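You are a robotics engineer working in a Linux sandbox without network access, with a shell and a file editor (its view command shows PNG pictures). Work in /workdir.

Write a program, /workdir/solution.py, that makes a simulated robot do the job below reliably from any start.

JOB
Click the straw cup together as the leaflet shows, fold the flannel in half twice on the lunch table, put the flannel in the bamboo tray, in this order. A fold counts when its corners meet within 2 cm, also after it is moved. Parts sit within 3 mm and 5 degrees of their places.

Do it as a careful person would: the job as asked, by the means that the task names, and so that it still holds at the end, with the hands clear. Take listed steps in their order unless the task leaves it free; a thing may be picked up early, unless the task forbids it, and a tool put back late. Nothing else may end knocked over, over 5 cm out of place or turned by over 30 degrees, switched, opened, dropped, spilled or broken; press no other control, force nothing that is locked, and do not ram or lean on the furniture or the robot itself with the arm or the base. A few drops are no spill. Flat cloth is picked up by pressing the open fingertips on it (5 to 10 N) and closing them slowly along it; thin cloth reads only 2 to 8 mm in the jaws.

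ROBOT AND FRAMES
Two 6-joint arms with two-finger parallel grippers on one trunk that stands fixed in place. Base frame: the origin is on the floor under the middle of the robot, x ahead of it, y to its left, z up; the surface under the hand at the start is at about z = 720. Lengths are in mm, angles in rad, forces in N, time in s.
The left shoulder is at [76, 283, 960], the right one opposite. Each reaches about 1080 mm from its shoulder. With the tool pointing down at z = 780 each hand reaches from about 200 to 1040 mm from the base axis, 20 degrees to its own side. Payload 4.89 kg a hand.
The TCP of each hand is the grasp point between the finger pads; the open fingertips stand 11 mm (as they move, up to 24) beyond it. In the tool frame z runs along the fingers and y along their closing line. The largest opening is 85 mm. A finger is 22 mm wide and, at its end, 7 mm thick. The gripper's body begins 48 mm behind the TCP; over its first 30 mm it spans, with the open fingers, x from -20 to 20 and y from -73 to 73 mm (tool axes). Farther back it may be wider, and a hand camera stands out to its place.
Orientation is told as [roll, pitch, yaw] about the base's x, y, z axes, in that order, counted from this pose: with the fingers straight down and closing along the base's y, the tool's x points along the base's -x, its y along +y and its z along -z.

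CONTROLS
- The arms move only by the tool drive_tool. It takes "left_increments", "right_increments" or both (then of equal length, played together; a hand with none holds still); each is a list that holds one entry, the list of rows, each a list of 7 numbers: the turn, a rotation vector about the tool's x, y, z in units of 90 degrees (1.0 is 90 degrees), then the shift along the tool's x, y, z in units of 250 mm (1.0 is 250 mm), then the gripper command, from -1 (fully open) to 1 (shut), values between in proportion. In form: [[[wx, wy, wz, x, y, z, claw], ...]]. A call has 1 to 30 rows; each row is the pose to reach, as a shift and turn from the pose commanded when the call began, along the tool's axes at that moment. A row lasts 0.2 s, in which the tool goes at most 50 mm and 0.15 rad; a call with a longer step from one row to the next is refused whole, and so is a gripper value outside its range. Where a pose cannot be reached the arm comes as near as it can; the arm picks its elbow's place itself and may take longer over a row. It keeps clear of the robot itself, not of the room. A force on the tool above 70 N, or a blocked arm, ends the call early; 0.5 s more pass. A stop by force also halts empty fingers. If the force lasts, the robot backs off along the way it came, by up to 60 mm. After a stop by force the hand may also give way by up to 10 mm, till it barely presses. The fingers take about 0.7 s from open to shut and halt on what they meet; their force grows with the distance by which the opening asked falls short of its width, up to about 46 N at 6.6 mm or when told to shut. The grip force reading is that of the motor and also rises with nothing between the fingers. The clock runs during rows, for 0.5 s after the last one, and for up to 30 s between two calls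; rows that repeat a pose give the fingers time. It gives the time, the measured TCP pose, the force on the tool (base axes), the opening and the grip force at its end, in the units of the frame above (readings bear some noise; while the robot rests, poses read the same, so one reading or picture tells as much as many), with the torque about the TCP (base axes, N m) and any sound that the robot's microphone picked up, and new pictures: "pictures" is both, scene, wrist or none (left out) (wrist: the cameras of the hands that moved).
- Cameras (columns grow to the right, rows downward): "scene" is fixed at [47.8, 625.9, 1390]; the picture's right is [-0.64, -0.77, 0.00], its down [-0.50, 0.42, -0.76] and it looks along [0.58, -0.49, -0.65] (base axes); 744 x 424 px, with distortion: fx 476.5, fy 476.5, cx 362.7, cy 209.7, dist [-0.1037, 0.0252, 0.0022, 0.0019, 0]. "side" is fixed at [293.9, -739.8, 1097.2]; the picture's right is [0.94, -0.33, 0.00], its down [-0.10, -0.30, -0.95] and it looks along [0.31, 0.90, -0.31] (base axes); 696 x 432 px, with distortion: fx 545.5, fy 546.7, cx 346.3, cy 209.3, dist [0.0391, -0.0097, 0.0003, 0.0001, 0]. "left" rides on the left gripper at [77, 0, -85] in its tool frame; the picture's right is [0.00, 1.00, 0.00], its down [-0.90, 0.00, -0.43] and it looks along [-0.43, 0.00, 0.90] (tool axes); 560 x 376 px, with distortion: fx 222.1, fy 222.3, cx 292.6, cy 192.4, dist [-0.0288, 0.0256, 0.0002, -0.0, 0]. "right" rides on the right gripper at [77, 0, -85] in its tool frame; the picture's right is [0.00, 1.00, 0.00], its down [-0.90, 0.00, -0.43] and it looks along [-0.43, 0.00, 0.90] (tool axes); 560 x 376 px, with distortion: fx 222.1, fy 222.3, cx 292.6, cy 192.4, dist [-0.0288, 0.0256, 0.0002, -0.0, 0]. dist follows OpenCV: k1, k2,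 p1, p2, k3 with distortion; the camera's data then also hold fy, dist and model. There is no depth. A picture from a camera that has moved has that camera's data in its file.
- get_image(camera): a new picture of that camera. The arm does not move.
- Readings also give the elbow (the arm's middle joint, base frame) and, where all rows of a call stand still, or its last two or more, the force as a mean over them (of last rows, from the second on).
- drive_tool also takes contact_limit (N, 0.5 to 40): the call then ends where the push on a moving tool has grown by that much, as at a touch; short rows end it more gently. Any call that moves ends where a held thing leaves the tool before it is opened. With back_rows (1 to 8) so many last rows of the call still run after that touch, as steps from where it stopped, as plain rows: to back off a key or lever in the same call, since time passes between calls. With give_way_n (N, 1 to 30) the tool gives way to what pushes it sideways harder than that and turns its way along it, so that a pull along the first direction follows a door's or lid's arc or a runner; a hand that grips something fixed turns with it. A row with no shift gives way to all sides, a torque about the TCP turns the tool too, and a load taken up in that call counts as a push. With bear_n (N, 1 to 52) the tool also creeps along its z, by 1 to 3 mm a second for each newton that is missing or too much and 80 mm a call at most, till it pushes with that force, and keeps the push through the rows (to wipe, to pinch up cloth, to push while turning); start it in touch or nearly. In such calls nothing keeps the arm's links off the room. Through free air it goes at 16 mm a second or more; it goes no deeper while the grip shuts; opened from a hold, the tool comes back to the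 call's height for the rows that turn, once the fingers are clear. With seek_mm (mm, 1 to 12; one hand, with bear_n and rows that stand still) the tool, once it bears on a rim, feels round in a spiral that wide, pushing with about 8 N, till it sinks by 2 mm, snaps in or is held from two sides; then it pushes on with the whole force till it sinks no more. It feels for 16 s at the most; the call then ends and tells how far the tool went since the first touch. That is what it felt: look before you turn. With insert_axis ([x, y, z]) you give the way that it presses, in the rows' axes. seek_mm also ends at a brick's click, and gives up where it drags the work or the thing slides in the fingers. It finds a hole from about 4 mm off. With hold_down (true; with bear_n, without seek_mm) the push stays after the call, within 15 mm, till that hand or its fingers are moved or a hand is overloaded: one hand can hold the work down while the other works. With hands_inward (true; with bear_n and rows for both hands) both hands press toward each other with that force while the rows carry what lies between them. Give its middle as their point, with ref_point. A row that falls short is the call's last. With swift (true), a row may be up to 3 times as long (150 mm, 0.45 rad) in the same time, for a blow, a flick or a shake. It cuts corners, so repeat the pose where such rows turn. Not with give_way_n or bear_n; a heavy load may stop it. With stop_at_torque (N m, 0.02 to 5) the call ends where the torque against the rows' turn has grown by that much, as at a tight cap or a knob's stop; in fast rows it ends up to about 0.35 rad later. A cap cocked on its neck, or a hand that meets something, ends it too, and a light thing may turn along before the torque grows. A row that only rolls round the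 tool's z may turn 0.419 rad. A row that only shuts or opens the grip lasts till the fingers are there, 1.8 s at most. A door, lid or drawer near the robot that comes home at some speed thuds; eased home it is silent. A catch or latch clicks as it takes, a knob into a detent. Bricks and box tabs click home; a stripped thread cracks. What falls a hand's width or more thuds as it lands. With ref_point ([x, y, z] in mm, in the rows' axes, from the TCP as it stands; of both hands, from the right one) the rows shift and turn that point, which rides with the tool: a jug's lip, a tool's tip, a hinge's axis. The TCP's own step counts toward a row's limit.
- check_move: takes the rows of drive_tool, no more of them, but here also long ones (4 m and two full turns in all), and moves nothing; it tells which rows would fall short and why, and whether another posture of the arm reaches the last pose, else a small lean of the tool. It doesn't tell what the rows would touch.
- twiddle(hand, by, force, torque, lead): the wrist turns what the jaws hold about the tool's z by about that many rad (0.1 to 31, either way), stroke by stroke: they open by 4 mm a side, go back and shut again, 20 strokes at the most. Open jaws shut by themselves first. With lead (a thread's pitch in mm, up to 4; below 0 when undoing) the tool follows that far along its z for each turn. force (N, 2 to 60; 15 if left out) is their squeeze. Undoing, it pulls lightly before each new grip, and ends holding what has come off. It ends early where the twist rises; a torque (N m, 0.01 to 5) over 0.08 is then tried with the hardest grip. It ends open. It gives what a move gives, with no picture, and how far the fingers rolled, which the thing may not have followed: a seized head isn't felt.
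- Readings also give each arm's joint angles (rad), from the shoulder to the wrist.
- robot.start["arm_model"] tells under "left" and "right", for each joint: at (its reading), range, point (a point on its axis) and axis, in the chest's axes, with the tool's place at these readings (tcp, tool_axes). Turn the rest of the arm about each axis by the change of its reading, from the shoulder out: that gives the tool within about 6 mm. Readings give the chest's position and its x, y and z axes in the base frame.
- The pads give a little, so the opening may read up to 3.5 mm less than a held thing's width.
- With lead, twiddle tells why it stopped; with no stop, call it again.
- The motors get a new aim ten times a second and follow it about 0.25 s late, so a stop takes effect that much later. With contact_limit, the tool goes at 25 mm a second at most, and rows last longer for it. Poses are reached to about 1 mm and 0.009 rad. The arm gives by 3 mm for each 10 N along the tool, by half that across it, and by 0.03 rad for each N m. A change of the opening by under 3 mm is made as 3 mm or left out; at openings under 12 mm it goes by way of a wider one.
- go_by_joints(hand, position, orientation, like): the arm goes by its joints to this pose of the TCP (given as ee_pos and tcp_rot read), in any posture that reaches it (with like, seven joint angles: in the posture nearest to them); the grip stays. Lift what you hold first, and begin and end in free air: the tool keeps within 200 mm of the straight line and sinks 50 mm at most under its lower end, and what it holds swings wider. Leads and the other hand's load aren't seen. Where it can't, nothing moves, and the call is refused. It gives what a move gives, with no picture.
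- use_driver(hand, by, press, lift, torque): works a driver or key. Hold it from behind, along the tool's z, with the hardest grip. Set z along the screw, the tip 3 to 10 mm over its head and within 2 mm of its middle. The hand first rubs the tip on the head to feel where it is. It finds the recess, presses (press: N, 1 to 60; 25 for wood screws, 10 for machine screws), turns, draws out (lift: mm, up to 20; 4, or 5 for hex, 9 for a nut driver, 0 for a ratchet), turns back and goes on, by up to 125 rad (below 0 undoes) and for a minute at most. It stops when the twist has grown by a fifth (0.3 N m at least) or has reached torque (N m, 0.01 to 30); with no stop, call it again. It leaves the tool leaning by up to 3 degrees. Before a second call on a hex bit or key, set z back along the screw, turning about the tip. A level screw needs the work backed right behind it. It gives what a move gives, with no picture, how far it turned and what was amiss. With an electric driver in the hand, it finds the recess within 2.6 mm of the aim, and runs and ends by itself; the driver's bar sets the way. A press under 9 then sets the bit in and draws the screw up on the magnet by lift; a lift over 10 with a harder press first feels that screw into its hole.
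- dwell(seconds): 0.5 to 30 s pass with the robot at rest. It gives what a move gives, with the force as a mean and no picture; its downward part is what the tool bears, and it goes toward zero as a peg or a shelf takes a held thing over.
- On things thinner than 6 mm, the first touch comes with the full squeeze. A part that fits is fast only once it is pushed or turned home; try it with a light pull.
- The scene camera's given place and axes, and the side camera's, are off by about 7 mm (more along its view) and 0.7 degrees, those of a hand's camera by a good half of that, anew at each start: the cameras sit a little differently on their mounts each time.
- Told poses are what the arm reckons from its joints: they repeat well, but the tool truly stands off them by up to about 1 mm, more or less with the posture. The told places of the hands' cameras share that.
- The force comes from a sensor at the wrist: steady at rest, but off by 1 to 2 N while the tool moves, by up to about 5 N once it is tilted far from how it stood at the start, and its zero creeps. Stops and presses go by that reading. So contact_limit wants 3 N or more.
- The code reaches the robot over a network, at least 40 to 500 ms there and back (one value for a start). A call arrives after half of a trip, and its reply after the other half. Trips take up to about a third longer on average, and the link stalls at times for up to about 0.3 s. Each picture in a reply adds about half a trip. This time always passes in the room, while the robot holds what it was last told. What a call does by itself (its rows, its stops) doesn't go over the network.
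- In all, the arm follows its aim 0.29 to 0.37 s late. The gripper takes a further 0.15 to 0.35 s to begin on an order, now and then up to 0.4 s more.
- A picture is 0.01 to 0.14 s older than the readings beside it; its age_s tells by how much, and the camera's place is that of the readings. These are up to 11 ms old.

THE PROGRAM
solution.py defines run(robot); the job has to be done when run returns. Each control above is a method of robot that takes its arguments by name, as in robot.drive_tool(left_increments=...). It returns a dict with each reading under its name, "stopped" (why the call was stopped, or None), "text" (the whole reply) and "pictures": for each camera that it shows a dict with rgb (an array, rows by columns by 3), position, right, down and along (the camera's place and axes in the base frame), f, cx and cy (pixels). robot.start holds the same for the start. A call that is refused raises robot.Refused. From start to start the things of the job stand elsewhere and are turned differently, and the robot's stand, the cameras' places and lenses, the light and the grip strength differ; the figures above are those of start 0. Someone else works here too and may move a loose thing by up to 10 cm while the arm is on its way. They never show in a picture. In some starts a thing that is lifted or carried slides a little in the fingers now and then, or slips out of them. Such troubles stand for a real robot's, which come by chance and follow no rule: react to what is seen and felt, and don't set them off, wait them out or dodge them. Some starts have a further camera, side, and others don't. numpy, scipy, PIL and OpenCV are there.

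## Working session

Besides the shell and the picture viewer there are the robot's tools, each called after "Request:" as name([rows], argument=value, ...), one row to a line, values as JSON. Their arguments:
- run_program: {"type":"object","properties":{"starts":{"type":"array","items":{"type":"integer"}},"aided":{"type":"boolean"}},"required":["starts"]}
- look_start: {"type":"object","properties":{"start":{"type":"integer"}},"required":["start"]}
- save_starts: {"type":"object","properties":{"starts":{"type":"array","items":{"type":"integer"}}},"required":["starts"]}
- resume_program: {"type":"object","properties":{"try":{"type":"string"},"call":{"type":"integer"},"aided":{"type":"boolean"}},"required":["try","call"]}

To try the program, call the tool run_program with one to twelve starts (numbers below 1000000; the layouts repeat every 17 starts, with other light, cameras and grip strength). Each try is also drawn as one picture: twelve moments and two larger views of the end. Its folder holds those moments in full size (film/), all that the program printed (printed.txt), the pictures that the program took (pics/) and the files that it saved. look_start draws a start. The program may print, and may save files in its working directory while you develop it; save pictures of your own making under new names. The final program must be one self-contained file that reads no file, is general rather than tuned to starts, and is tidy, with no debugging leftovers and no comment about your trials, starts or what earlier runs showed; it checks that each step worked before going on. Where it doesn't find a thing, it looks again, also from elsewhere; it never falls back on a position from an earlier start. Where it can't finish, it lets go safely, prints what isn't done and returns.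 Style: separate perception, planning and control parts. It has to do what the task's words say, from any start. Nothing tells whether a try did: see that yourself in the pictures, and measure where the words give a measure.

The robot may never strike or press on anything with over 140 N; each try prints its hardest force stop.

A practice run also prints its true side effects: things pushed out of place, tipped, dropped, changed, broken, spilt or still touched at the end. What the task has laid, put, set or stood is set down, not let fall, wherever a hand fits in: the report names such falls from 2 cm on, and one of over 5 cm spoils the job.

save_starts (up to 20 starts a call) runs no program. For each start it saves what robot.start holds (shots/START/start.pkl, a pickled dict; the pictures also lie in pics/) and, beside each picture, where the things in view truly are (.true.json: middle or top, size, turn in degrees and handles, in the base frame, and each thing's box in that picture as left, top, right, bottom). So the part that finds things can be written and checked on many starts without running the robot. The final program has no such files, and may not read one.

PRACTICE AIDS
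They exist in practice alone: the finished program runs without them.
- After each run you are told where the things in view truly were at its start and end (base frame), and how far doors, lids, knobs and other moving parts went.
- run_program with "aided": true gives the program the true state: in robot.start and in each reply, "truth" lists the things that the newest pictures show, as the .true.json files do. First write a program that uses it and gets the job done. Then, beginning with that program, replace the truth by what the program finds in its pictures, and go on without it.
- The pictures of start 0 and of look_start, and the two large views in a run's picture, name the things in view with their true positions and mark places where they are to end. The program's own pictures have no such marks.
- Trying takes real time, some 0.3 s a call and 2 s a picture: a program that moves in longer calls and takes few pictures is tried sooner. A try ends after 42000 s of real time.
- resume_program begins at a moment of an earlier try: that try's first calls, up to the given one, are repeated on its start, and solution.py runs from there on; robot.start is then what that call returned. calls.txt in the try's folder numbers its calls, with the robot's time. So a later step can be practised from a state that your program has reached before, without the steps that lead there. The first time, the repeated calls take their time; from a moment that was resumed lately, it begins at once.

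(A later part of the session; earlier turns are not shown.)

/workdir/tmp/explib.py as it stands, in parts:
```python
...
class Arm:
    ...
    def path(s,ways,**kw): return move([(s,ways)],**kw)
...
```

Request:
run_program(starts=[648,649,650,651,652,653,654,655,656,657,658,659])

```text
start 648: the program ran to its end; ended at 585 s after 237 calls; force stops 0; side effects: none; picture: runs/070_start648/film.png
truly, at the start (base frame, mm): two-handled cup holder middle [623.0, -55.0, 756.0], turned -2.0 degrees; white cup liner middle [590.0, -217.0, 773.0], turned -90.0 degrees; purple name band middle [587.0, -313.0, 735.0], turned -90.0 degrees; blue straw middle [595.0, -390.0, 790.0], turned -90.0 degrees; yellow cup lid middle [500.0, -220.0, 742.0], turned -90.0 degrees; pink mouthpiece middle [495.0, -305.0, 743.0], turned -90.0 degrees; green straw cover middle [500.0, -375.0, 762.0], turned -90.0 degrees; flannel middle [545.0, 143.0, 740.0], its own corners [[450.0, 157.0, 723.0], [532.0, 83.0, 723.0], [719.0, 176.0, 723.0], [507.0, 241.0, 757.0]], 35% lying open; lunch table top [700.0, 50.0, 720.0], turned 180.0 degrees; cloth tray top [563.0, 322.0, 725.0], turned -93.0 degrees; cup parts board middle [545.0, -295.0, 742.0], turned -90.0 degrees; bamboo tray middle [563.0, 322.0, 729.0], turned -93.0 degrees; straw cup leaflet middle [868.0, 147.0, 853.0], turned -104.0 degrees
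truly, at the end (base frame, mm): two-handled cup holder middle [397.0, -469.0, 756.0], turned -90.0 degrees; white cup liner middle [396.0, -468.0, 773.0], turned -16.0 degrees; purple name band middle [396.0, -469.0, 773.0], turned -72.0 degrees; blue straw middle [396.0, -468.0, 799.0], turned -90.0 degrees; yellow cup lid middle [396.0, -468.0, 823.0], turned -78.0 degrees; pink mouthpiece middle [396.0, -468.0, 867.0], turned -60.0 degrees; green straw cover middle [396.0, -468.0, 855.0], turned -90.0 degrees; flannel middle [562.0, 321.0, 739.0], its own corners [[630.0, 387.0, 728.0], [627.0, 390.0, 753.0], [623.0, 393.0, 740.0], [631.0, 390.0, 737.0]], 26% lying open; lunch table top [700.0, 50.0, 720.0], turned 180.0 degrees; cloth tray top [563.0, 322.0, 725.0], turned -93.0 degrees; bamboo tray middle [563.0, 322.0, 729.0], turned -93.0 degrees; cup parts board middle [545.0, -295.0, 742.0], turned -90.0 degrees; straw cup leaflet middle [868.0, 147.0, 853.0], turned -104.0 degrees

start 649: the program ran to its end; ended at 655 s after 235 calls; force stops 0; side effects: none; picture: runs/070_start649/film.png
truly, at the start (base frame, mm): two-handled cup holder middle [764.0, -62.0, 756.0], turned -139.0 degrees; white cup liner middle [761.0, -222.0, 773.0], turned -95.0 degrees; purple name band middle [750.0, -317.0, 735.0], turned -95.0 degrees; blue straw middle [752.0, -395.0, 790.0], turned -95.0 degrees; yellow cup lid middle [671.0, -218.0, 742.0], turned -95.0 degrees; pink mouthpiece middle [659.0, -302.0, 743.0], turned -95.0 degrees; green straw cover middle [658.0, -372.0, 762.0], turned -95.0 degrees; flannel middle [695.0, 145.0, 738.0], its own corners [[599.0, 157.0, 723.0], [682.0, 83.0, 723.0], [871.0, 176.0, 723.0],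 [661.0, 251.0, 725.0]], 38% lying open; lunch table top [850.0, 50.0, 720.0], turned 180.0 degrees; cloth tray top [612.0, 354.0, 725.0], turned -65.0 degrees; bamboo tray middle [612.0, 354.0, 729.0], turned -65.0 degrees
truly, at the end (base frame, mm): two-handled cup holder middle [547.0, -476.0, 756.0], turned -90.0 degrees; white cup liner middle [547.0, -476.0, 773.0], turned -178.0 degrees; purple name band middle [547.0, -475.0, 773.0], turned -66.0 degrees; blue straw middle [546.0, -476.0, 799.0], turned -86.0 degrees; yellow cup lid middle [547.0, -476.0, 823.0], turned -81.0 degrees; pink mouthpiece middle [546.0, -476.0, 866.0], turned -55.0 degrees; green straw cover middle [547.0, -476.0, 855.0], turned -95.0 degrees; flannel middle [607.0, 353.0, 739.0], its own corners [[637.0, 443.0, 728.0], [629.0, 442.0, 760.0], [641.0, 447.0, 740.0], [638.0, 446.0, 734.0]], 26% lying open; lunch table top [850.0, 50.0, 720.0], turned 180.0 degrees; cloth tray top [612.0, 354.0, 725.0], turned -65.0 degrees; bamboo tray middle [612.0, 354.0, 729.0], turned -65.0 degrees; cup parts board middle [710.0, -296.0, 742.0], turned -95.0 degrees

start 650: the program ran to its end; ended at 775 s after 269 calls; force stops 0; side effects: none; picture: runs/070_start650/film.png
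truly, at the start (base frame, mm): two-handled cup holder middle [733.0, -114.0, 756.0], turned 162.0 degrees; white cup liner middle [740.0, -267.0, 773.0], turned -90.0 degrees; purple name band middle [737.0, -363.0, 735.0], turned -90.0 degrees; blue straw middle [745.0, -440.0, 790.0], turned -90.0 degrees; yellow cup lid middle [650.0, -270.0, 742.0], turned -90.0 degrees; pink mouthpiece middle [586.0, -273.0, 728.0], turned -20.0 degrees; green straw cover middle [650.0, -425.0, 762.0], turned -90.0 degrees; flannel middle [695.0, 95.0, 738.0], its own corners [[599.0, 107.0, 723.0], [682.0, 33.0, 723.0], [871.0, 126.0, 723.0], [661.0, 201.0, 725.0]], 38% lying open; lunch table top [850.0, 0.0, 720.0], turned 180.0 degrees; cloth tray top [611.0, 342.0, 725.0], turned -60.0 degrees; cup parts board middle [695.0, -345.0, 742.0], turned -90.0 degrees; bamboo tray middle [611.0, 342.0, 729.0], turned -60.0 degrees; straw cup leaflet middle [1030.0, 22.0, 853.0], turned -110.0 degrees
truly, at the end (base frame, mm): two-handled cup holder middle [545.0, -522.0, 756.0], turned 90.0 degrees; white cup liner middle [546.0, -523.0, 773.0], turned 157.0 degrees; purple name band middle [545.0, -523.0, 773.0], turned -5.0 degrees; blue straw middle [546.0, -523.0, 799.0], turned -85.0 degrees; yellow cup lid middle [546.0, -523.0, 823.0], turned -80.0 degrees; pink mouthpiece middle [546.0, -523.0, 866.0], turned -107.0 degrees; green straw cover middle [546.0, -523.0, 855.0], turned -32.0 degrees; flannel middle [610.0, 335.0, 737.0], its own corners [[630.0, 431.0, 728.0], [624.0, 427.0, 751.0], [637.0, 433.0, 740.0], [628.0, 431.0, 734.0]], 28% lying open; lunch table top [850.0, 0.0, 720.0], turned 180.0 degrees; cloth tray top [611.0, 342.0, 725.0], turned -60.0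 degrees; bamboo tray middle [611.0, 342.0, 729.0], turned -60.0 degrees; cup parts board middle [695.0, -345.0, 742.0], turned -90.0 degrees

start 651: the program ran to its end; ended at 576 s after 238 calls; force stops 0; side effects: none; picture: runs/070_start651/film.png
truly, at the start (base frame, mm): two-handled cup holder middle [703.0, -32.0, 756.0], turned 85.0 degrees; white cup liner middle [746.0, -168.0, 773.0], turned -94.0 degrees; purple name band middle [736.0, -263.0, 735.0], turned -94.0 degrees; blue straw middle [739.0, -341.0, 790.0], turned -94.0 degrees; yellow cup lid middle [656.0, -165.0, 742.0], turned -94.0 degrees; pink mouthpiece middle [645.0, -249.0, 743.0], turned -94.0 degrees; green straw cover middle [645.0, -319.0, 762.0], turned -94.0 degrees; flannel middle [696.0, 194.0, 739.0], its own corners [[600.0, 207.0, 723.0], [682.0, 133.0, 723.0], [871.0, 224.0, 723.0], [663.0, 288.0, 757.0]], 36% lying open; lunch table top [850.0, 100.0, 720.0], turned 180.0 degrees; cloth tray top [705.0, 381.0, 725.0], turned -86.0 degrees; cup parts board middle [696.0, -243.0, 742.0], turned -94.0 degrees; bamboo tray middle [705.0, 381.0, 729.0], turned -86.0 degrees
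truly, at the end (base frame, mm): two-handled cup holder middle [547.0, -422.0, 756.0], turned 90.0 degrees; white cup liner middle [547.0, -421.0, 773.0], turned 175.0 degrees; purple name band middle [547.0, -421.0, 773.0], turned -74.0 degrees; blue straw middle [547.0, -420.0, 799.0], turned -94.0 degrees; yellow cup lid middle [547.0, -421.0, 823.0], turned -66.0 degrees; pink mouthpiece middle [547.0, -420.0, 866.0], turned -55.0 degrees; green straw cover middle [547.0, -421.0, 855.0], turned -94.0 degrees; flannel middle [693.0, 378.0, 738.0], its own corners [[747.0, 452.0, 728.0], [757.0, 459.0, 747.0], [764.0, 453.0, 736.0], [747.0, 455.0, 734.0]], 27% lying open; lunch table top [850.0, 100.0, 720.0], turned 180.0 degrees; cloth tray top [705.0, 381.0, 725.0], turned -86.0 degrees; bamboo tray middle [705.0, 381.0, 729.0], turned -86.0 degrees; cup parts board middle [696.0, -243.0, 742.0], turned -94.0 degrees; straw cup leaflet middle [1005.0, 68.0, 853.0], turned -102.0 degrees

start 652: the program ran to its end; ended at 672 s after 239 calls; force stops 0; side effects: none; picture: runs/070_start652/film.png
truly, at the start (base frame, mm): two-handled cup holder middle [713.0, -18.0, 756.0], turned 83.0 degrees; white cup liner middle [745.0, -167.0, 773.0], turned -84.0 degrees; purple name band middle [751.0, -263.0, 735.0], turned -84.0 degrees; blue straw middle [767.0, -339.0, 790.0], turned -84.0 degrees; yellow cup lid middle [656.0, -179.0, 742.0], turned -84.0 degrees; pink mouthpiece middle [577.0, -191.0, 728.0], turned -60.0 degrees; green straw cover middle [671.0, -333.0, 762.0], turned -84.0 degrees; flannel middle [695.0, 195.0, 738.0], its own corners [[599.0, 207.0, 723.0], [682.0, 133.0, 723.0], [871.0, 226.0, 723.0], [665.0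, 300.0, 724.0]], 37% lying open; lunch table top [850.0, 100.0, 720.0], turned -180.0 degrees; cloth tray top [651.0, 407.0, 725.0], turned -83.0 degrees; bamboo tray middle [651.0, 407.0, 729.0], turned -83.0 degrees; cup parts board middle [708.0, -249.0, 742.0], turned -84.0 degrees
truly, at the end (base frame, mm): two-handled cup holder middle [548.0, -431.0, 756.0], turned 90.0 degrees; white cup liner middle [549.0, -431.0, 773.0], turned -174.0 degrees; purple name band middle [549.0, -432.0, 773.0], turned -75.0 degrees; blue straw middle [549.0, -431.0, 799.0], turned -83.0 degrees; yellow cup lid middle [549.0, -431.0, 823.0], turned -56.0 degrees; pink mouthpiece middle [549.0, -431.0, 866.0], turned 88.0 degrees; green straw cover middle [549.0, -431.0, 855.0], turned 8.0 degrees; flannel middle [653.0, 399.0, 738.0], its own corners [[702.0, 481.0, 728.0], [703.0, 485.0, 747.0], [718.0, 473.0, 731.0], [699.0, 480.0, 734.0]], 27% lying open; lunch table top [850.0, 100.0, 720.0], turned -180.0 degrees; cloth tray top [651.0, 407.0, 725.0], turned -83.0 degrees; bamboo tray middle [651.0, 407.0, 729.0], turned -83.0 degrees; cup parts board middle [708.0, -249.0, 742.0], turned -84.0 degrees; straw cup leaflet middle [1029.0, 121.0, 853.0], turned -104.0 degrees

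start 653: the program ran to its end; ended at 701 s after 255 calls; force stops 0; side effects: none; picture: runs/070_start653/film.png
truly, at the start (base frame, mm): two-handled cup holder middle [690.0, -163.0, 756.0], turned 174.0 degrees; white cup liner middle [690.0, -317.0, 773.0], turned -90.0 degrees; purple name band middle [731.0, -418.0, 734.0], turned -90.0 degrees; blue straw middle [695.0, -490.0, 790.0], turned -90.0 degrees; yellow cup lid middle [600.0, -320.0, 742.0], turned -90.0 degrees; pink mouthpiece middle [755.0, -325.0, 728.0], turned -67.0 degrees; green straw cover middle [600.0, -475.0, 762.0], turned -90.0 degrees; flannel middle [646.0, 39.0, 741.0], its own corners [[523.0, 43.0, 729.0], [632.0, -13.0, 723.0], [795.0, 11.0, 724.0], [627.0, 156.0, 728.0]], 34% lying open; lunch table top [800.0, -50.0, 720.0], turned -180.0 degrees; cloth tray top [647.0, 211.0, 725.0], turned -78.0 degrees; cup parts board middle [645.0, -395.0, 742.0], turned -90.0 degrees; bamboo tray middle [647.0, 211.0, 729.0], turned -78.0 degrees
truly, at the end (base frame, mm): two-handled cup holder middle [496.0, -570.0, 756.0], turned 90.0 degrees; white cup liner middle [496.0, -570.0, 773.0], turned -20.0 degrees; purple name band middle [496.0, -570.0, 773.0], turned -42.0 degrees; blue straw middle [496.0, -570.0, 799.0], turned -91.0 degrees; yellow cup lid middle [496.0, -570.0, 823.0], turned -77.0 degrees; green straw cover middle [496.0, -570.0, 855.0], turned -22.0 degrees; flannel middle [640.0, 206.0, 738.0], its own corners [[694.0, 290.0, 728.0], [682.0, 281.0, 752.0], [709.0, 281.0, 740.0], [691.0, 294.0, 737.0]], 27% lying open; lunch table top [800.0, -50.0, 720.0], turned -180.0 degrees; cloth tray top [647.0, 211.0, 725.0], turned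 -78.0 degrees; bamboo tray middle [647.0, 211.0, 729.0], turned -78.0 degrees; cup parts board middle [645.0, -395.0, 742.0], turned -90.0 degrees; straw cup leaflet middle [975.0, -120.0, 853.0], turned -103.0 degrees

start 654: the program ran to its end; ended at 628 s after 244 calls; force stops 0; side effects: none; picture: runs/070_start654/film.png
truly, at the start (base frame, mm): two-handled cup holder middle [749.0, 29.0, 756.0], turned -30.0 degrees; white cup liner middle [738.0, -119.0, 773.0], turned -91.0 degrees; purple name band middle [734.0, -215.0, 735.0], turned -91.0 degrees; blue straw middle [742.0, -292.0, 790.0], turned -91.0 degrees; yellow cup lid middle [648.0, -121.0, 742.0], turned -91.0 degrees; pink mouthpiece middle [642.0, -206.0, 743.0], turned -91.0 degrees; green straw cover middle [647.0, -276.0, 762.0], turned -91.0 degrees; flannel middle [696.0, 244.0, 739.0], its own corners [[599.0, 256.0, 723.0], [682.0, 183.0, 723.0], [871.0, 275.0, 723.0], [661.0, 351.0, 725.0]], 38% lying open; lunch table top [850.0, 150.0, 720.0], turned 180.0 degrees; cloth tray top [711.0, 452.0, 725.0], turned -101.0 degrees; bamboo tray middle [711.0, 452.0, 729.0], turned -101.0 degrees; cup parts board middle [693.0, -196.0, 742.0], turned -91.0 degrees
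truly, at the end (base frame, mm): two-handled cup holder middle [547.0, -376.0, 756.0], turned -90.0 degrees; white cup liner middle [548.0, -377.0, 773.0], turned -179.0 degrees; purple name band middle [548.0, -376.0, 773.0], turned -11.0 degrees; blue straw middle [549.0, -377.0, 799.0], turned -114.0 degrees; yellow cup lid middle [548.0, -377.0, 823.0], turned -99.0 degrees; pink mouthpiece middle [549.0, -377.0, 866.0], turned -62.0 degrees; green straw cover middle [548.0, -377.0, 855.0], turned -91.0 degrees; flannel middle [721.0, 445.0, 738.0], its own corners [[662.0, 521.0, 728.0], [672.0, 525.0, 754.0], [669.0, 529.0, 739.0], [666.0, 525.0, 733.0]], 26% lying open; lunch table top [850.0, 150.0, 720.0], turned 180.0 degrees; cloth tray top [711.0, 452.0, 725.0], turned -101.0 degrees; bamboo tray middle [711.0, 452.0, 729.0], turned -101.0 degrees; cup parts board middle [693.0, -196.0, 742.0], turned -91.0 degrees; straw cup leaflet middle [1020.0, 261.0, 853.0], turned -108.0 degrees

start 655: the program ran to its end; ended at 621 s after 240 calls; force stops 0; side effects: none; picture: runs/070_start655/film.png
truly, at the start (base frame, mm): two-handled cup holder middle [707.0, -201.0, 756.0], turned -3.0 degrees; white cup liner middle [687.0, -318.0, 773.0], turned -92.0 degrees; purple name band middle [681.0, -414.0, 735.0], turned -92.0 degrees; blue straw middle [686.0, -491.0, 790.0], turned -92.0 degrees; yellow cup lid middle [597.0, -318.0, 742.0], turned -92.0 degrees; pink mouthpiece middle [589.0, -402.0, 743.0], turned -92.0 degrees; green straw cover middle [592.0, -472.0, 762.0], turned -92.0 degrees; flannel middle [645.0, 45.0, 738.0], its own corners [[549.0, 57.0, 723.0], [632.0, -17.0, 723.0], [821.0, 77.0, 723.0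], [611.0, 152.0, 725.0]], 38% lying open; lunch table top [800.0, -50.0, 720.0], turned -180.0 degrees; cloth tray top [546.0, 285.0, 725.0], turned -93.0 degrees; cup parts board middle [640.0, -394.0, 742.0], turned -92.0 degrees; bamboo tray middle [546.0, 285.0, 729.0], turned -93.0 degrees; straw cup leaflet middle [978.0, 37.0, 853.0], turned -90.0 degrees
truly, at the end (base frame, mm): two-handled cup holder middle [499.0, -572.0, 756.0], turned -90.0 degrees; white cup liner middle [499.0, -572.0, 773.0], turned -19.0 degrees; purple name band middle [499.0, -571.0, 773.0], turned -74.0 degrees; blue straw middle [498.0, -572.0, 799.0], turned -74.0 degrees; yellow cup lid middle [499.0, -572.0, 823.0], turned -81.0 degrees; pink mouthpiece middle [498.0, -572.0, 866.0], turned -69.0 degrees; green straw cover middle [499.0, -572.0, 855.0], turned -17.0 degrees; flannel middle [548.0, 278.0, 738.0], its own corners [[613.0, 349.0, 728.0], [613.0, 352.0, 751.0], [623.0, 347.0, 738.0], [614.0, 349.0, 734.0]], 28% lying open; lunch table top [800.0, -50.0, 720.0], turned -180.0 degrees; cloth tray top [546.0, 285.0, 725.0], turned -93.0 degrees; bamboo tray middle [546.0, 285.0, 729.0], turned -93.0 degrees; cup parts board middle [640.0, -394.0, 742.0], turned -92.0 degrees; straw cup leaflet middle [978.0, 37.0, 853.0], turned -90.0 degrees

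start 656: the program ran to its end; ended at 578 s after 234 calls; force stops 0; side effects: none; picture: runs/070_start656/film.png
truly, at the start (base frame, mm): two-handled cup holder middle [752.0, -77.0, 756.0], turned -5.0 degrees; white cup liner middle [800.0, -220.0, 769.0], turned 107.0 degrees; purple name band middle [737.0, -313.0, 735.0], turned -90.0 degrees; blue straw middle [745.0, -390.0, 790.0], turned -90.0 degrees; yellow cup lid middle [650.0, -220.0, 742.0], turned -90.0 degrees; pink mouthpiece middle [645.0, -305.0, 743.0], turned -90.0 degrees; green straw cover middle [650.0, -375.0, 762.0], turned -90.0 degrees; flannel middle [695.0, 145.0, 739.0], its own corners [[599.0, 156.0, 723.0], [682.0, 83.0, 723.0], [870.0, 173.0, 723.0], [658.0, 243.0, 744.0]], 37% lying open; lunch table top [850.0, 50.0, 720.0], turned 180.0 degrees; cloth tray top [637.0, 355.0, 725.0], turned -103.0 degrees; cup parts board middle [695.0, -295.0, 742.0], turned -90.0 degrees; bamboo tray middle [637.0, 355.0, 729.0], turned -103.0 degrees; straw cup leaflet middle [1033.0, 112.0, 853.0], turned -80.0 degrees
truly, at the end (base frame, mm): two-handled cup holder middle [544.0, -472.0, 756.0], turned -90.0 degrees; white cup liner middle [544.0, -472.0, 773.0], turned -169.0 degrees; purple name band middle [543.0, -472.0, 773.0], turned -76.0 degrees; blue straw middle [544.0, -472.0, 799.0], turned -76.0 degrees; yellow cup lid middle [544.0, -472.0, 823.0], turned -82.0 degrees; pink mouthpiece middle [544.0, -472.0, 866.0], turned -56.0 degrees; green straw cover middle [544.0, -472.0, 855.0], turned -90.0 degrees; flannel middle [643.0, 353.0, 739.0], its own corners [[594.0, 434.0, 728.0], [591.0, 433.0, 748.0], [594.0, 439.0, 741.0],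 [593.0, 438.0, 735.0]], 27% lying open; lunch table top [850.0, 50.0, 720.0], turned 180.0 degrees; cloth tray top [637.0, 355.0, 725.0], turned -103.0 degrees; bamboo tray middle [637.0, 355.0, 729.0], turned -103.0 degrees; cup parts board middle [695.0, -295.0, 742.0], turned -90.0 degrees; straw cup leaflet middle [1033.0, 112.0, 853.0], turned -80.0 degrees

start 657: the program ran to its end; ended at 652 s after 231 calls; force stops 0; side effects: none; picture: runs/070_start657/film.png
truly, at the start (base frame, mm): two-handled cup holder middle [714.0, -121.0, 756.0], turned 93.0 degrees; white cup liner middle [740.0, -267.0, 773.0], turned -90.0 degrees; purple name band middle [737.0, -363.0, 735.0], turned -90.0 degrees; blue straw middle [745.0, -440.0, 790.0], turned -90.0 degrees; yellow cup lid middle [650.0, -270.0, 742.0], turned -90.0 degrees; pink mouthpiece middle [645.0, -355.0, 743.0], turned -90.0 degrees; green straw cover middle [650.0, -425.0, 762.0], turned -90.0 degrees; flannel middle [695.0, 95.0, 738.0], its own corners [[599.0, 107.0, 723.0], [682.0, 33.0, 723.0], [871.0, 126.0, 723.0], [661.0, 201.0, 725.0]], 38% lying open; lunch table top [850.0, 0.0, 720.0], turned 180.0 degrees; cloth tray top [718.0, 350.0, 725.0], turned -112.0 degrees; cup parts board middle [695.0, -345.0, 742.0], turned -90.0 degrees; bamboo tray middle [718.0, 350.0, 729.0], turned -112.0 degrees
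truly, at the end (base frame, mm): two-handled cup holder middle [547.0, -520.0, 756.0], turned 90.0 degrees; white cup liner middle [547.0, -520.0, 773.0], turned 165.0 degrees; purple name band middle [547.0, -519.0, 773.0], turned -71.0 degrees; blue straw middle [548.0, -520.0, 799.0], turned -90.0 degrees; yellow cup lid middle [547.0, -520.0, 823.0], turned -80.0 degrees; pink mouthpiece middle [548.0, -520.0, 866.0], turned -71.0 degrees; green straw cover middle [547.0, -520.0, 855.0], turned -89.0 degrees; flannel middle [716.0, 350.0, 740.0], its own corners [[686.0, 439.0, 728.0], [688.0, 440.0, 750.0], [680.0, 432.0, 740.0], [686.0, 441.0, 735.0]], 26% lying open; lunch table top [850.0, 0.0, 720.0], turned 180.0 degrees; cloth tray top [718.0, 350.0, 725.0], turned -112.0 degrees; bamboo tray middle [718.0, 350.0, 729.0], turned -112.0 degrees; cup parts board middle [695.0, -345.0, 742.0], turned -90.0 degrees; straw cup leaflet middle [1015.0, -1.0, 853.0], turned -80.0 degrees

start 658: the program ran to its end; ended at 934 s after 362 calls; force stops 0; side effects: none; picture: runs/070_start658/film.png
truly, at the start (base frame, mm): two-handled cup holder middle [682.0, 9.0, 756.0], turned -168.0 degrees; white cup liner middle [690.0, -117.0, 773.0], turned -90.0 degrees; purple name band middle [687.0, -213.0, 735.0], turned -90.0 degrees; blue straw middle [695.0, -290.0, 790.0], turned -90.0 degrees; yellow cup lid middle [600.0, -120.0, 742.0], turned -90.0 degrees; pink mouthpiece middle [595.0, -205.0, 743.0], turned -90.0 degrees; green straw cover middle [600.0, -275.0, 762.0], turned -90.0 degrees; flannel middle [645.0, 245.0, 740.0], its own corners [[550.0, 258.0, 723.0], [632.0, 183.0, 723.0], [820.0, 278.0, 723.0], [613.0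, 352.0, 741.0]], 37% lying open; lunch table top [800.0, 150.0, 720.0], turned 180.0 degrees; cloth tray top [576.0, 444.0, 725.0], turned -111.0 degrees; cup parts board middle [645.0, -195.0, 742.0], turned -90.0 degrees; bamboo tray middle [576.0, 444.0, 729.0], turned -111.0 degrees; straw cup leaflet middle [982.0, 232.0, 853.0], turned -81.0 degrees
truly, at the end (base frame, mm): two-handled cup holder middle [499.0, -372.0, 756.0], turned -90.0 degrees; white cup liner middle [500.0, -372.0, 773.0], turned -179.0 degrees; purple name band middle [500.0, -372.0, 773.0], turned -15.0 degrees; blue straw middle [501.0, -372.0, 799.0], turned -110.0 degrees; yellow cup lid middle [500.0, -372.0, 823.0], turned -100.0 degrees; pink mouthpiece middle [501.0, -372.0, 866.0], turned -63.0 degrees; green straw cover middle [500.0, -372.0, 855.0], turned 164.0 degrees; flannel middle [580.0, 438.0, 741.0], its own corners [[540.0, 523.0, 728.0], [534.0, 524.0, 749.0], [532.0, 518.0, 740.0], [539.0, 524.0, 738.0]], 26% lying open; lunch table top [800.0, 150.0, 720.0], turned 180.0 degrees; cloth tray top [576.0, 444.0, 725.0], turned -111.0 degrees; bamboo tray middle [576.0, 444.0, 729.0], turned -111.0 degrees; cup parts board middle [645.0, -195.0, 742.0], turned -90.0 degrees; straw cup leaflet middle [982.0, 232.0, 853.0], turned -81.0 degrees

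start 659: the program ran to its end; ended at 796 s after 288 calls; force stops 0; side effects: none; picture: runs/070_start659/film.png
truly, at the start (base frame, mm): two-handled cup holder middle [603.0, -72.0, 756.0], turned 84.0 degrees; white cup liner middle [640.0, -217.0, 773.0], turned -90.0 degrees; purple name band middle [637.0, -313.0, 735.0], turned -90.0 degrees; blue straw middle [645.0, -390.0, 790.0], turned -90.0 degrees; yellow cup lid middle [550.0, -220.0, 742.0], turned -90.0 degrees; pink mouthpiece middle [545.0, -305.0, 743.0], turned -90.0 degrees; green straw cover middle [550.0, -375.0, 762.0], turned -90.0 degrees; flannel middle [595.0, 145.0, 738.0], its own corners [[499.0, 157.0, 723.0], [582.0, 83.0, 723.0], [771.0, 176.0, 723.0], [561.0, 251.0, 725.0]], 38% lying open; lunch table top [750.0, 50.0, 720.0], turned 180.0 degrees; cloth tray top [535.0, 386.0, 725.0], turned -96.0 degrees; cup parts board middle [595.0, -295.0, 742.0], turned -90.0 degrees; bamboo tray middle [535.0, 386.0, 729.0], turned -96.0 degrees; straw cup leaflet middle [922.0, -15.0, 853.0], turned -89.0 degrees
truly, at the end (base frame, mm): two-handled cup holder middle [450.0, -471.0, 756.0], turned 89.0 degrees; white cup liner middle [449.0, -471.0, 773.0], turned 164.0 degrees; purple name band middle [450.0, -471.0, 773.0], turned -71.0 degrees; blue straw middle [449.0, -471.0, 799.0], turned -75.0 degrees; yellow cup lid middle [449.0, -471.0, 823.0], turned -78.0 degrees; pink mouthpiece middle [449.0, -471.0, 867.0], turned -57.0 degrees; green straw cover middle [449.0, -471.0, 855.0], turned -100.0 degrees; flannel middle [537.0, 382.0, 740.0], its own corners [[612.0, 443.0, 728.0], [602.0, 451.0, 747.0], [609.0, 443.0, 741.0], [612.0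, 443.0, 735.0]], 25% lying open; lunch table top [750.0, 50.0, 720.0], turned 180.0 degrees; cloth tray top [535.0, 386.0, 725.0], turned -96.0 degrees; bamboo tray middle [535.0, 386.0, 729.0], turned -96.0 degrees; cup parts board middle [595.0, -295.0, 742.0], turned -90.0 degrees
```

```bash
cd /workdir && cat runs/070_start653/printed.txt; cat tmp/v632.py; cat tmp/plib.py | head -40; grep -n "def bare_width" -A22 src/d_table.py; grep -n "def second_fold" -A24 src/f_clothplan.py; grep -n "def stroke_places" -A12 src/f_clothplan.py; grep -n "def first_fold" -A22 src/f_clothplan.py; python3 - <<'EOF'
from PIL import Image, ImageDraw
import glob, os
fs=sorted(glob.glob('runs/070_start653/pics/*_right.png'))[-20:]
W=Image.new('RGB',(5*392,4*263))
for i,f in enumerate(fs):
    im=Image.open(f).convert('RGB').resize((392,263)); ImageDraw.Draw(im).text((3,2),os.path.basename(f)[:3],fill=(0,0,255))
    W.paste(im,((i%5)*392,(i//5)*263))
W.save('/tmp/s653.png')
EOF
```

```text
import sys; sys.path.insert(0,'/workdir/tmp')
from plib import *
d=glob.glob(f'/workdir/runs/{sys.argv[1]}')[0]; edge=float(sys.argv[2]); cam=Camera(); ims=[]
for f in sorted(glob.glob(d+'/pics/*_right.png'))[1:6]: loadview(f,cam)
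for n,lev in zip(sys.argv[3::2],sys.argv[4::2]):
    v=loadview(f'{d}/pics/{n}_right.png',cam); p=find_flannel(v,edge,float(lev))
    print(n,p.sides(),p.heading,p.corner_tips()[:,:2].ravel(), bare_width(v,p) if lev=='5' else '')
    c=at(p.centre,float(lev)); im=np.dstack([seen_from_above(v,v.rgb[...,k],c,(200,340),.4)[0] for k in (2,1,0)])
    ims.append((im[::-1,::-1]*200).clip(0,255).astype(np.uint8))
while len(ims)%2: ims.append(0*ims[0])
cv2.imwrite('/tmp/a.png',np.vstack([np.hstack(ims[i:i+2]) for i in range(0,len(ims),2)]))
import sys,json,time,glob,os,re
sys.path.insert(0,'/workdir/tmp'); sys.path.insert(0,'/workdir')
src=''.join(open(f).read() for f in sorted(glob.glob('/workdir/src/[a-y]_*.py')))
open('/workdir/tmp/lib.py','w').write(src)
from lib import *
from mont import mont
np.set_printoptions(precision=2,suppress=True,linewidth=200)
CAM_AT=np.array([77,0,-85.]); CAM_AX=np.array([[0,1,0],[-.9034,0,-.4288],[-.4288,0,.9034]]).T
def loadview(path,cam,gap=85,table=720):
    d=json.load(open(path.replace('.png','.json'))); d['rgb']=cv2.imread(path)[:,:,::-1]
    A=np.array([d['right'],d['down'],d['along']]).T; u,_,v=np.linalg.svd(A@CAM_AX.T); R=u@v
    return View(d,cam,table,np.array(d['position'])-table*Z-R@CAM_AT,R,gap)
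def bgr(view): return np.ascontiguousarray((view.rgb[...,::-1]*200).clip(0,255).astype(np.uint8))
def crop(view,body,size=300,edges=True,lowest=0):
    q=view.project(body.surface()); m=(q.min(0)+q.max(0))/2; h=(q.max(0)-q.min(0)).max()/2+10; S=size/2/h
    M=np.array([[S,0,size/2-S*m[0]],[0,S,size/2-S*m[1]]]); im=cv2.warpAffine(bgr(view),M,(size,size),flags=cv2.INTER_CUBIC)
    L=outline(body,view,lowest)
    for u,o in zip(L.pixels@M[:,:2].T+M[:,2],L.outer): cv2.circle(im,tuple(int(v*16) for v in u),14,(0,0,255) if o else (255,0,255),-1,cv2.LINE_AA,4)
    if edges:
        for u in find_edges(body,view,1.2,lowest)[1]@M[:,:2].T+M[:,2]: cv2.circle(im,tuple(int(v*16) for v in u),10,(0,255,0),-1,cv2.LINE_AA,4)
    return im
ALL=(HOLDER,)+PARTS
TN=dict(holder='holder',liner='liner',band='band',lid='lid',straw='blue',mouthpiece='mouth',cover='green')
181:def bare_width(view, strip):
182-    """How far the lower layer shows at the right end of the flannel folded once; it lies in the upper one's shade."""
183-    leftward = towards(strip.heading + 90)
184-    along, across, _ = ((strip.border - strip.corner_tips()[1]) @ turn(Z, strip.heading) - BARE_LINE * X).T
185-    side = (np.abs(along) < 25) & (across < 40)
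186-    places = strip.border[side, None] + np.outer(np.arange(1, 56), leftward) + 5 * Z
187-    light = np.log(view.sample(cv2.GaussianBlur(view.rgb[..., :2].sum(2), (0, 0), .5), view.project(places)) + .02)
188-    rise = np.minimum(light[:, 4:] - light[:, :-4], .12)
189-
190-    def step_on(line):
191-        columns = np.round(line[0] - 3 + line[1] * along[side]).astype(int)
192-        return (rise[np.arange(len(rise)), columns.clip(0, 50)] * (columns >= 0)).sum()
193-
194-    return max(product(np.arange(3, 46, .5), np.arange(-.6, .1, .04)), key=step_on)[0]
195-
196-
144:def second_fold(strip, bare):
145-    """The strip's right end goes onto its left end; less far where the inner layer is likely to stick out."""
146-    corners = [strip.outermost(towards(strip.heading + side * 135), 6) for side in (1, -1)]
147-    left, right = (aimed(corners, corner, (-SECOND_HOLD, 0)) for corner in corners)
148-    aim = np.add(SECOND_FOLD_AIM, (0, min(.85 * (bare - BARE_WIDTH), 4)))
149-    return Fold(right, aimed(corners, left, aim), SECOND_FLAP, 0, 8, 0, np.outer(SECOND_ARCH, Z))
150-
151-
152-def open_corner(packet, facing):
153-    """Tip and outward direction of the packet's corner that faces about this way."""
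154-    outward = towards(facing + wrap(packet.heading + 45 - facing, 90))
155-    return packet.outermost(outward, 16), outward
156-
157-
158-def push_to_edge(packet, facing, edge, z):
159-    """The open fingers push the packet's creased side along an arc, till its corner juts out over the table's edge."""
160-    tip, outward = open_corner(packet, facing)
161-    onward, spin = turn(Z, 45) @ outward, wrap(180 - heading(outward))
162-    behind = packet.centre - (((packet.centre - packet.border) @ onward).max() + 7) * onward
163-    travel = edge - OVERHANG + distance(tip, packet.centre) - packet.centre[0]
164-    turns = [turn(Z, spin * t) for t in np.linspace(0, 1, 9)]
165-    course = np.cumsum([0 * X] + [(a + b) @ onward for a, b in zip(turns, turns[1:])], 0)
166-    axes = pointing_down(nearest_yaw(np.cross(Z, onward), 0))
167-    hands = [(behind - 14 * onward, axes)] + [(packet.centre + shift * travel / course[-1, 0]
168-                                               + spun @ (behind - packet.centre), spun @ axes)
137:def stroke_places(strip, bare):
138-    """Where to hold the strip, and from where to where to stroke its upper layer if too much lies bare beside it."""
139-    edge = strip.corner_tips()[1] + STROKE_LINE * towards(strip.heading)
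140-    return [edge + away * towards(strip.heading + 90)
141-            for away in (.87 * CLOTH_SIDE, bare + 22, BARE_WIDTH + 22 - STROKE_LOSS)]
142-
143-
144-def second_fold(strip, bare):
145-    """The strip's right end goes onto its left end; less far where the inner layer is likely to stick out."""
146-    corners = [strip.outermost(towards(strip.heading + side * 135), 6) for side in (1, -1)]
147-    left, right = (aimed(corners, corner, (-SECOND_HOLD, 0)) for corner in corners)
148-    aim = np.add(SECOND_FOLD_AIM, (0, min(.85 * (bare - BARE_WIDTH), 4)))
149-    return Fold(right, aimed(corners, left, aim), SECOND_FLAP, 0, 8, 0, np.outer(SECOND_ARCH, Z))
130:def first_fold(corners, side):
131-    """For the left (side 1) or the right (-1) hand: the far hem goes onto the near one."""
132-    near, far = (corners[0], corners[3]) if side > 0 else (corners[1], corners[2])
133-    arch = np.outer(FIRST_ARCH, Z) - side * np.outer(BOW[side], Y)
134-    return Fold(far, aimed(corners, near, FIRST_FOLD_AIM[side]), FIRST_FLAP, side * 45, 4, -70 * side, arch)
135-
136-
137-def stroke_places(strip, bare):
138-    """Where to hold the strip, and from where to where to stroke its upper layer if too much lies bare beside it."""
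139-    edge = strip.corner_tips()[1] + STROKE_LINE * towards(strip.heading)
140-    return [edge + away * towards(strip.heading + 90)
141-            for away in (.87 * CLOTH_SIDE, bare + 22, BARE_WIDTH + 22 - STROKE_LOSS)]
142-
143-
144-def second_fold(strip, bare):
145-    """The strip's right end goes onto its left end; less far where the inner layer is likely to stick out."""
146-    corners = [strip.outermost(towards(strip.heading + side * 135), 6) for side in (1, -1)]
147-    left, right = (aimed(corners, corner, (-SECOND_HOLD, 0)) for corner in corners)
148-    aim = np.add(SECOND_FOLD_AIM, (0, min(.85 * (bare - BARE_WIDTH), 4)))
149-    return Fold(right, aimed(corners, left, aim), SECOND_FLAP, 0, 8, 0, np.outer(SECOND_ARCH, Z))
150-
151-
152-def open_corner(packet, facing):
```

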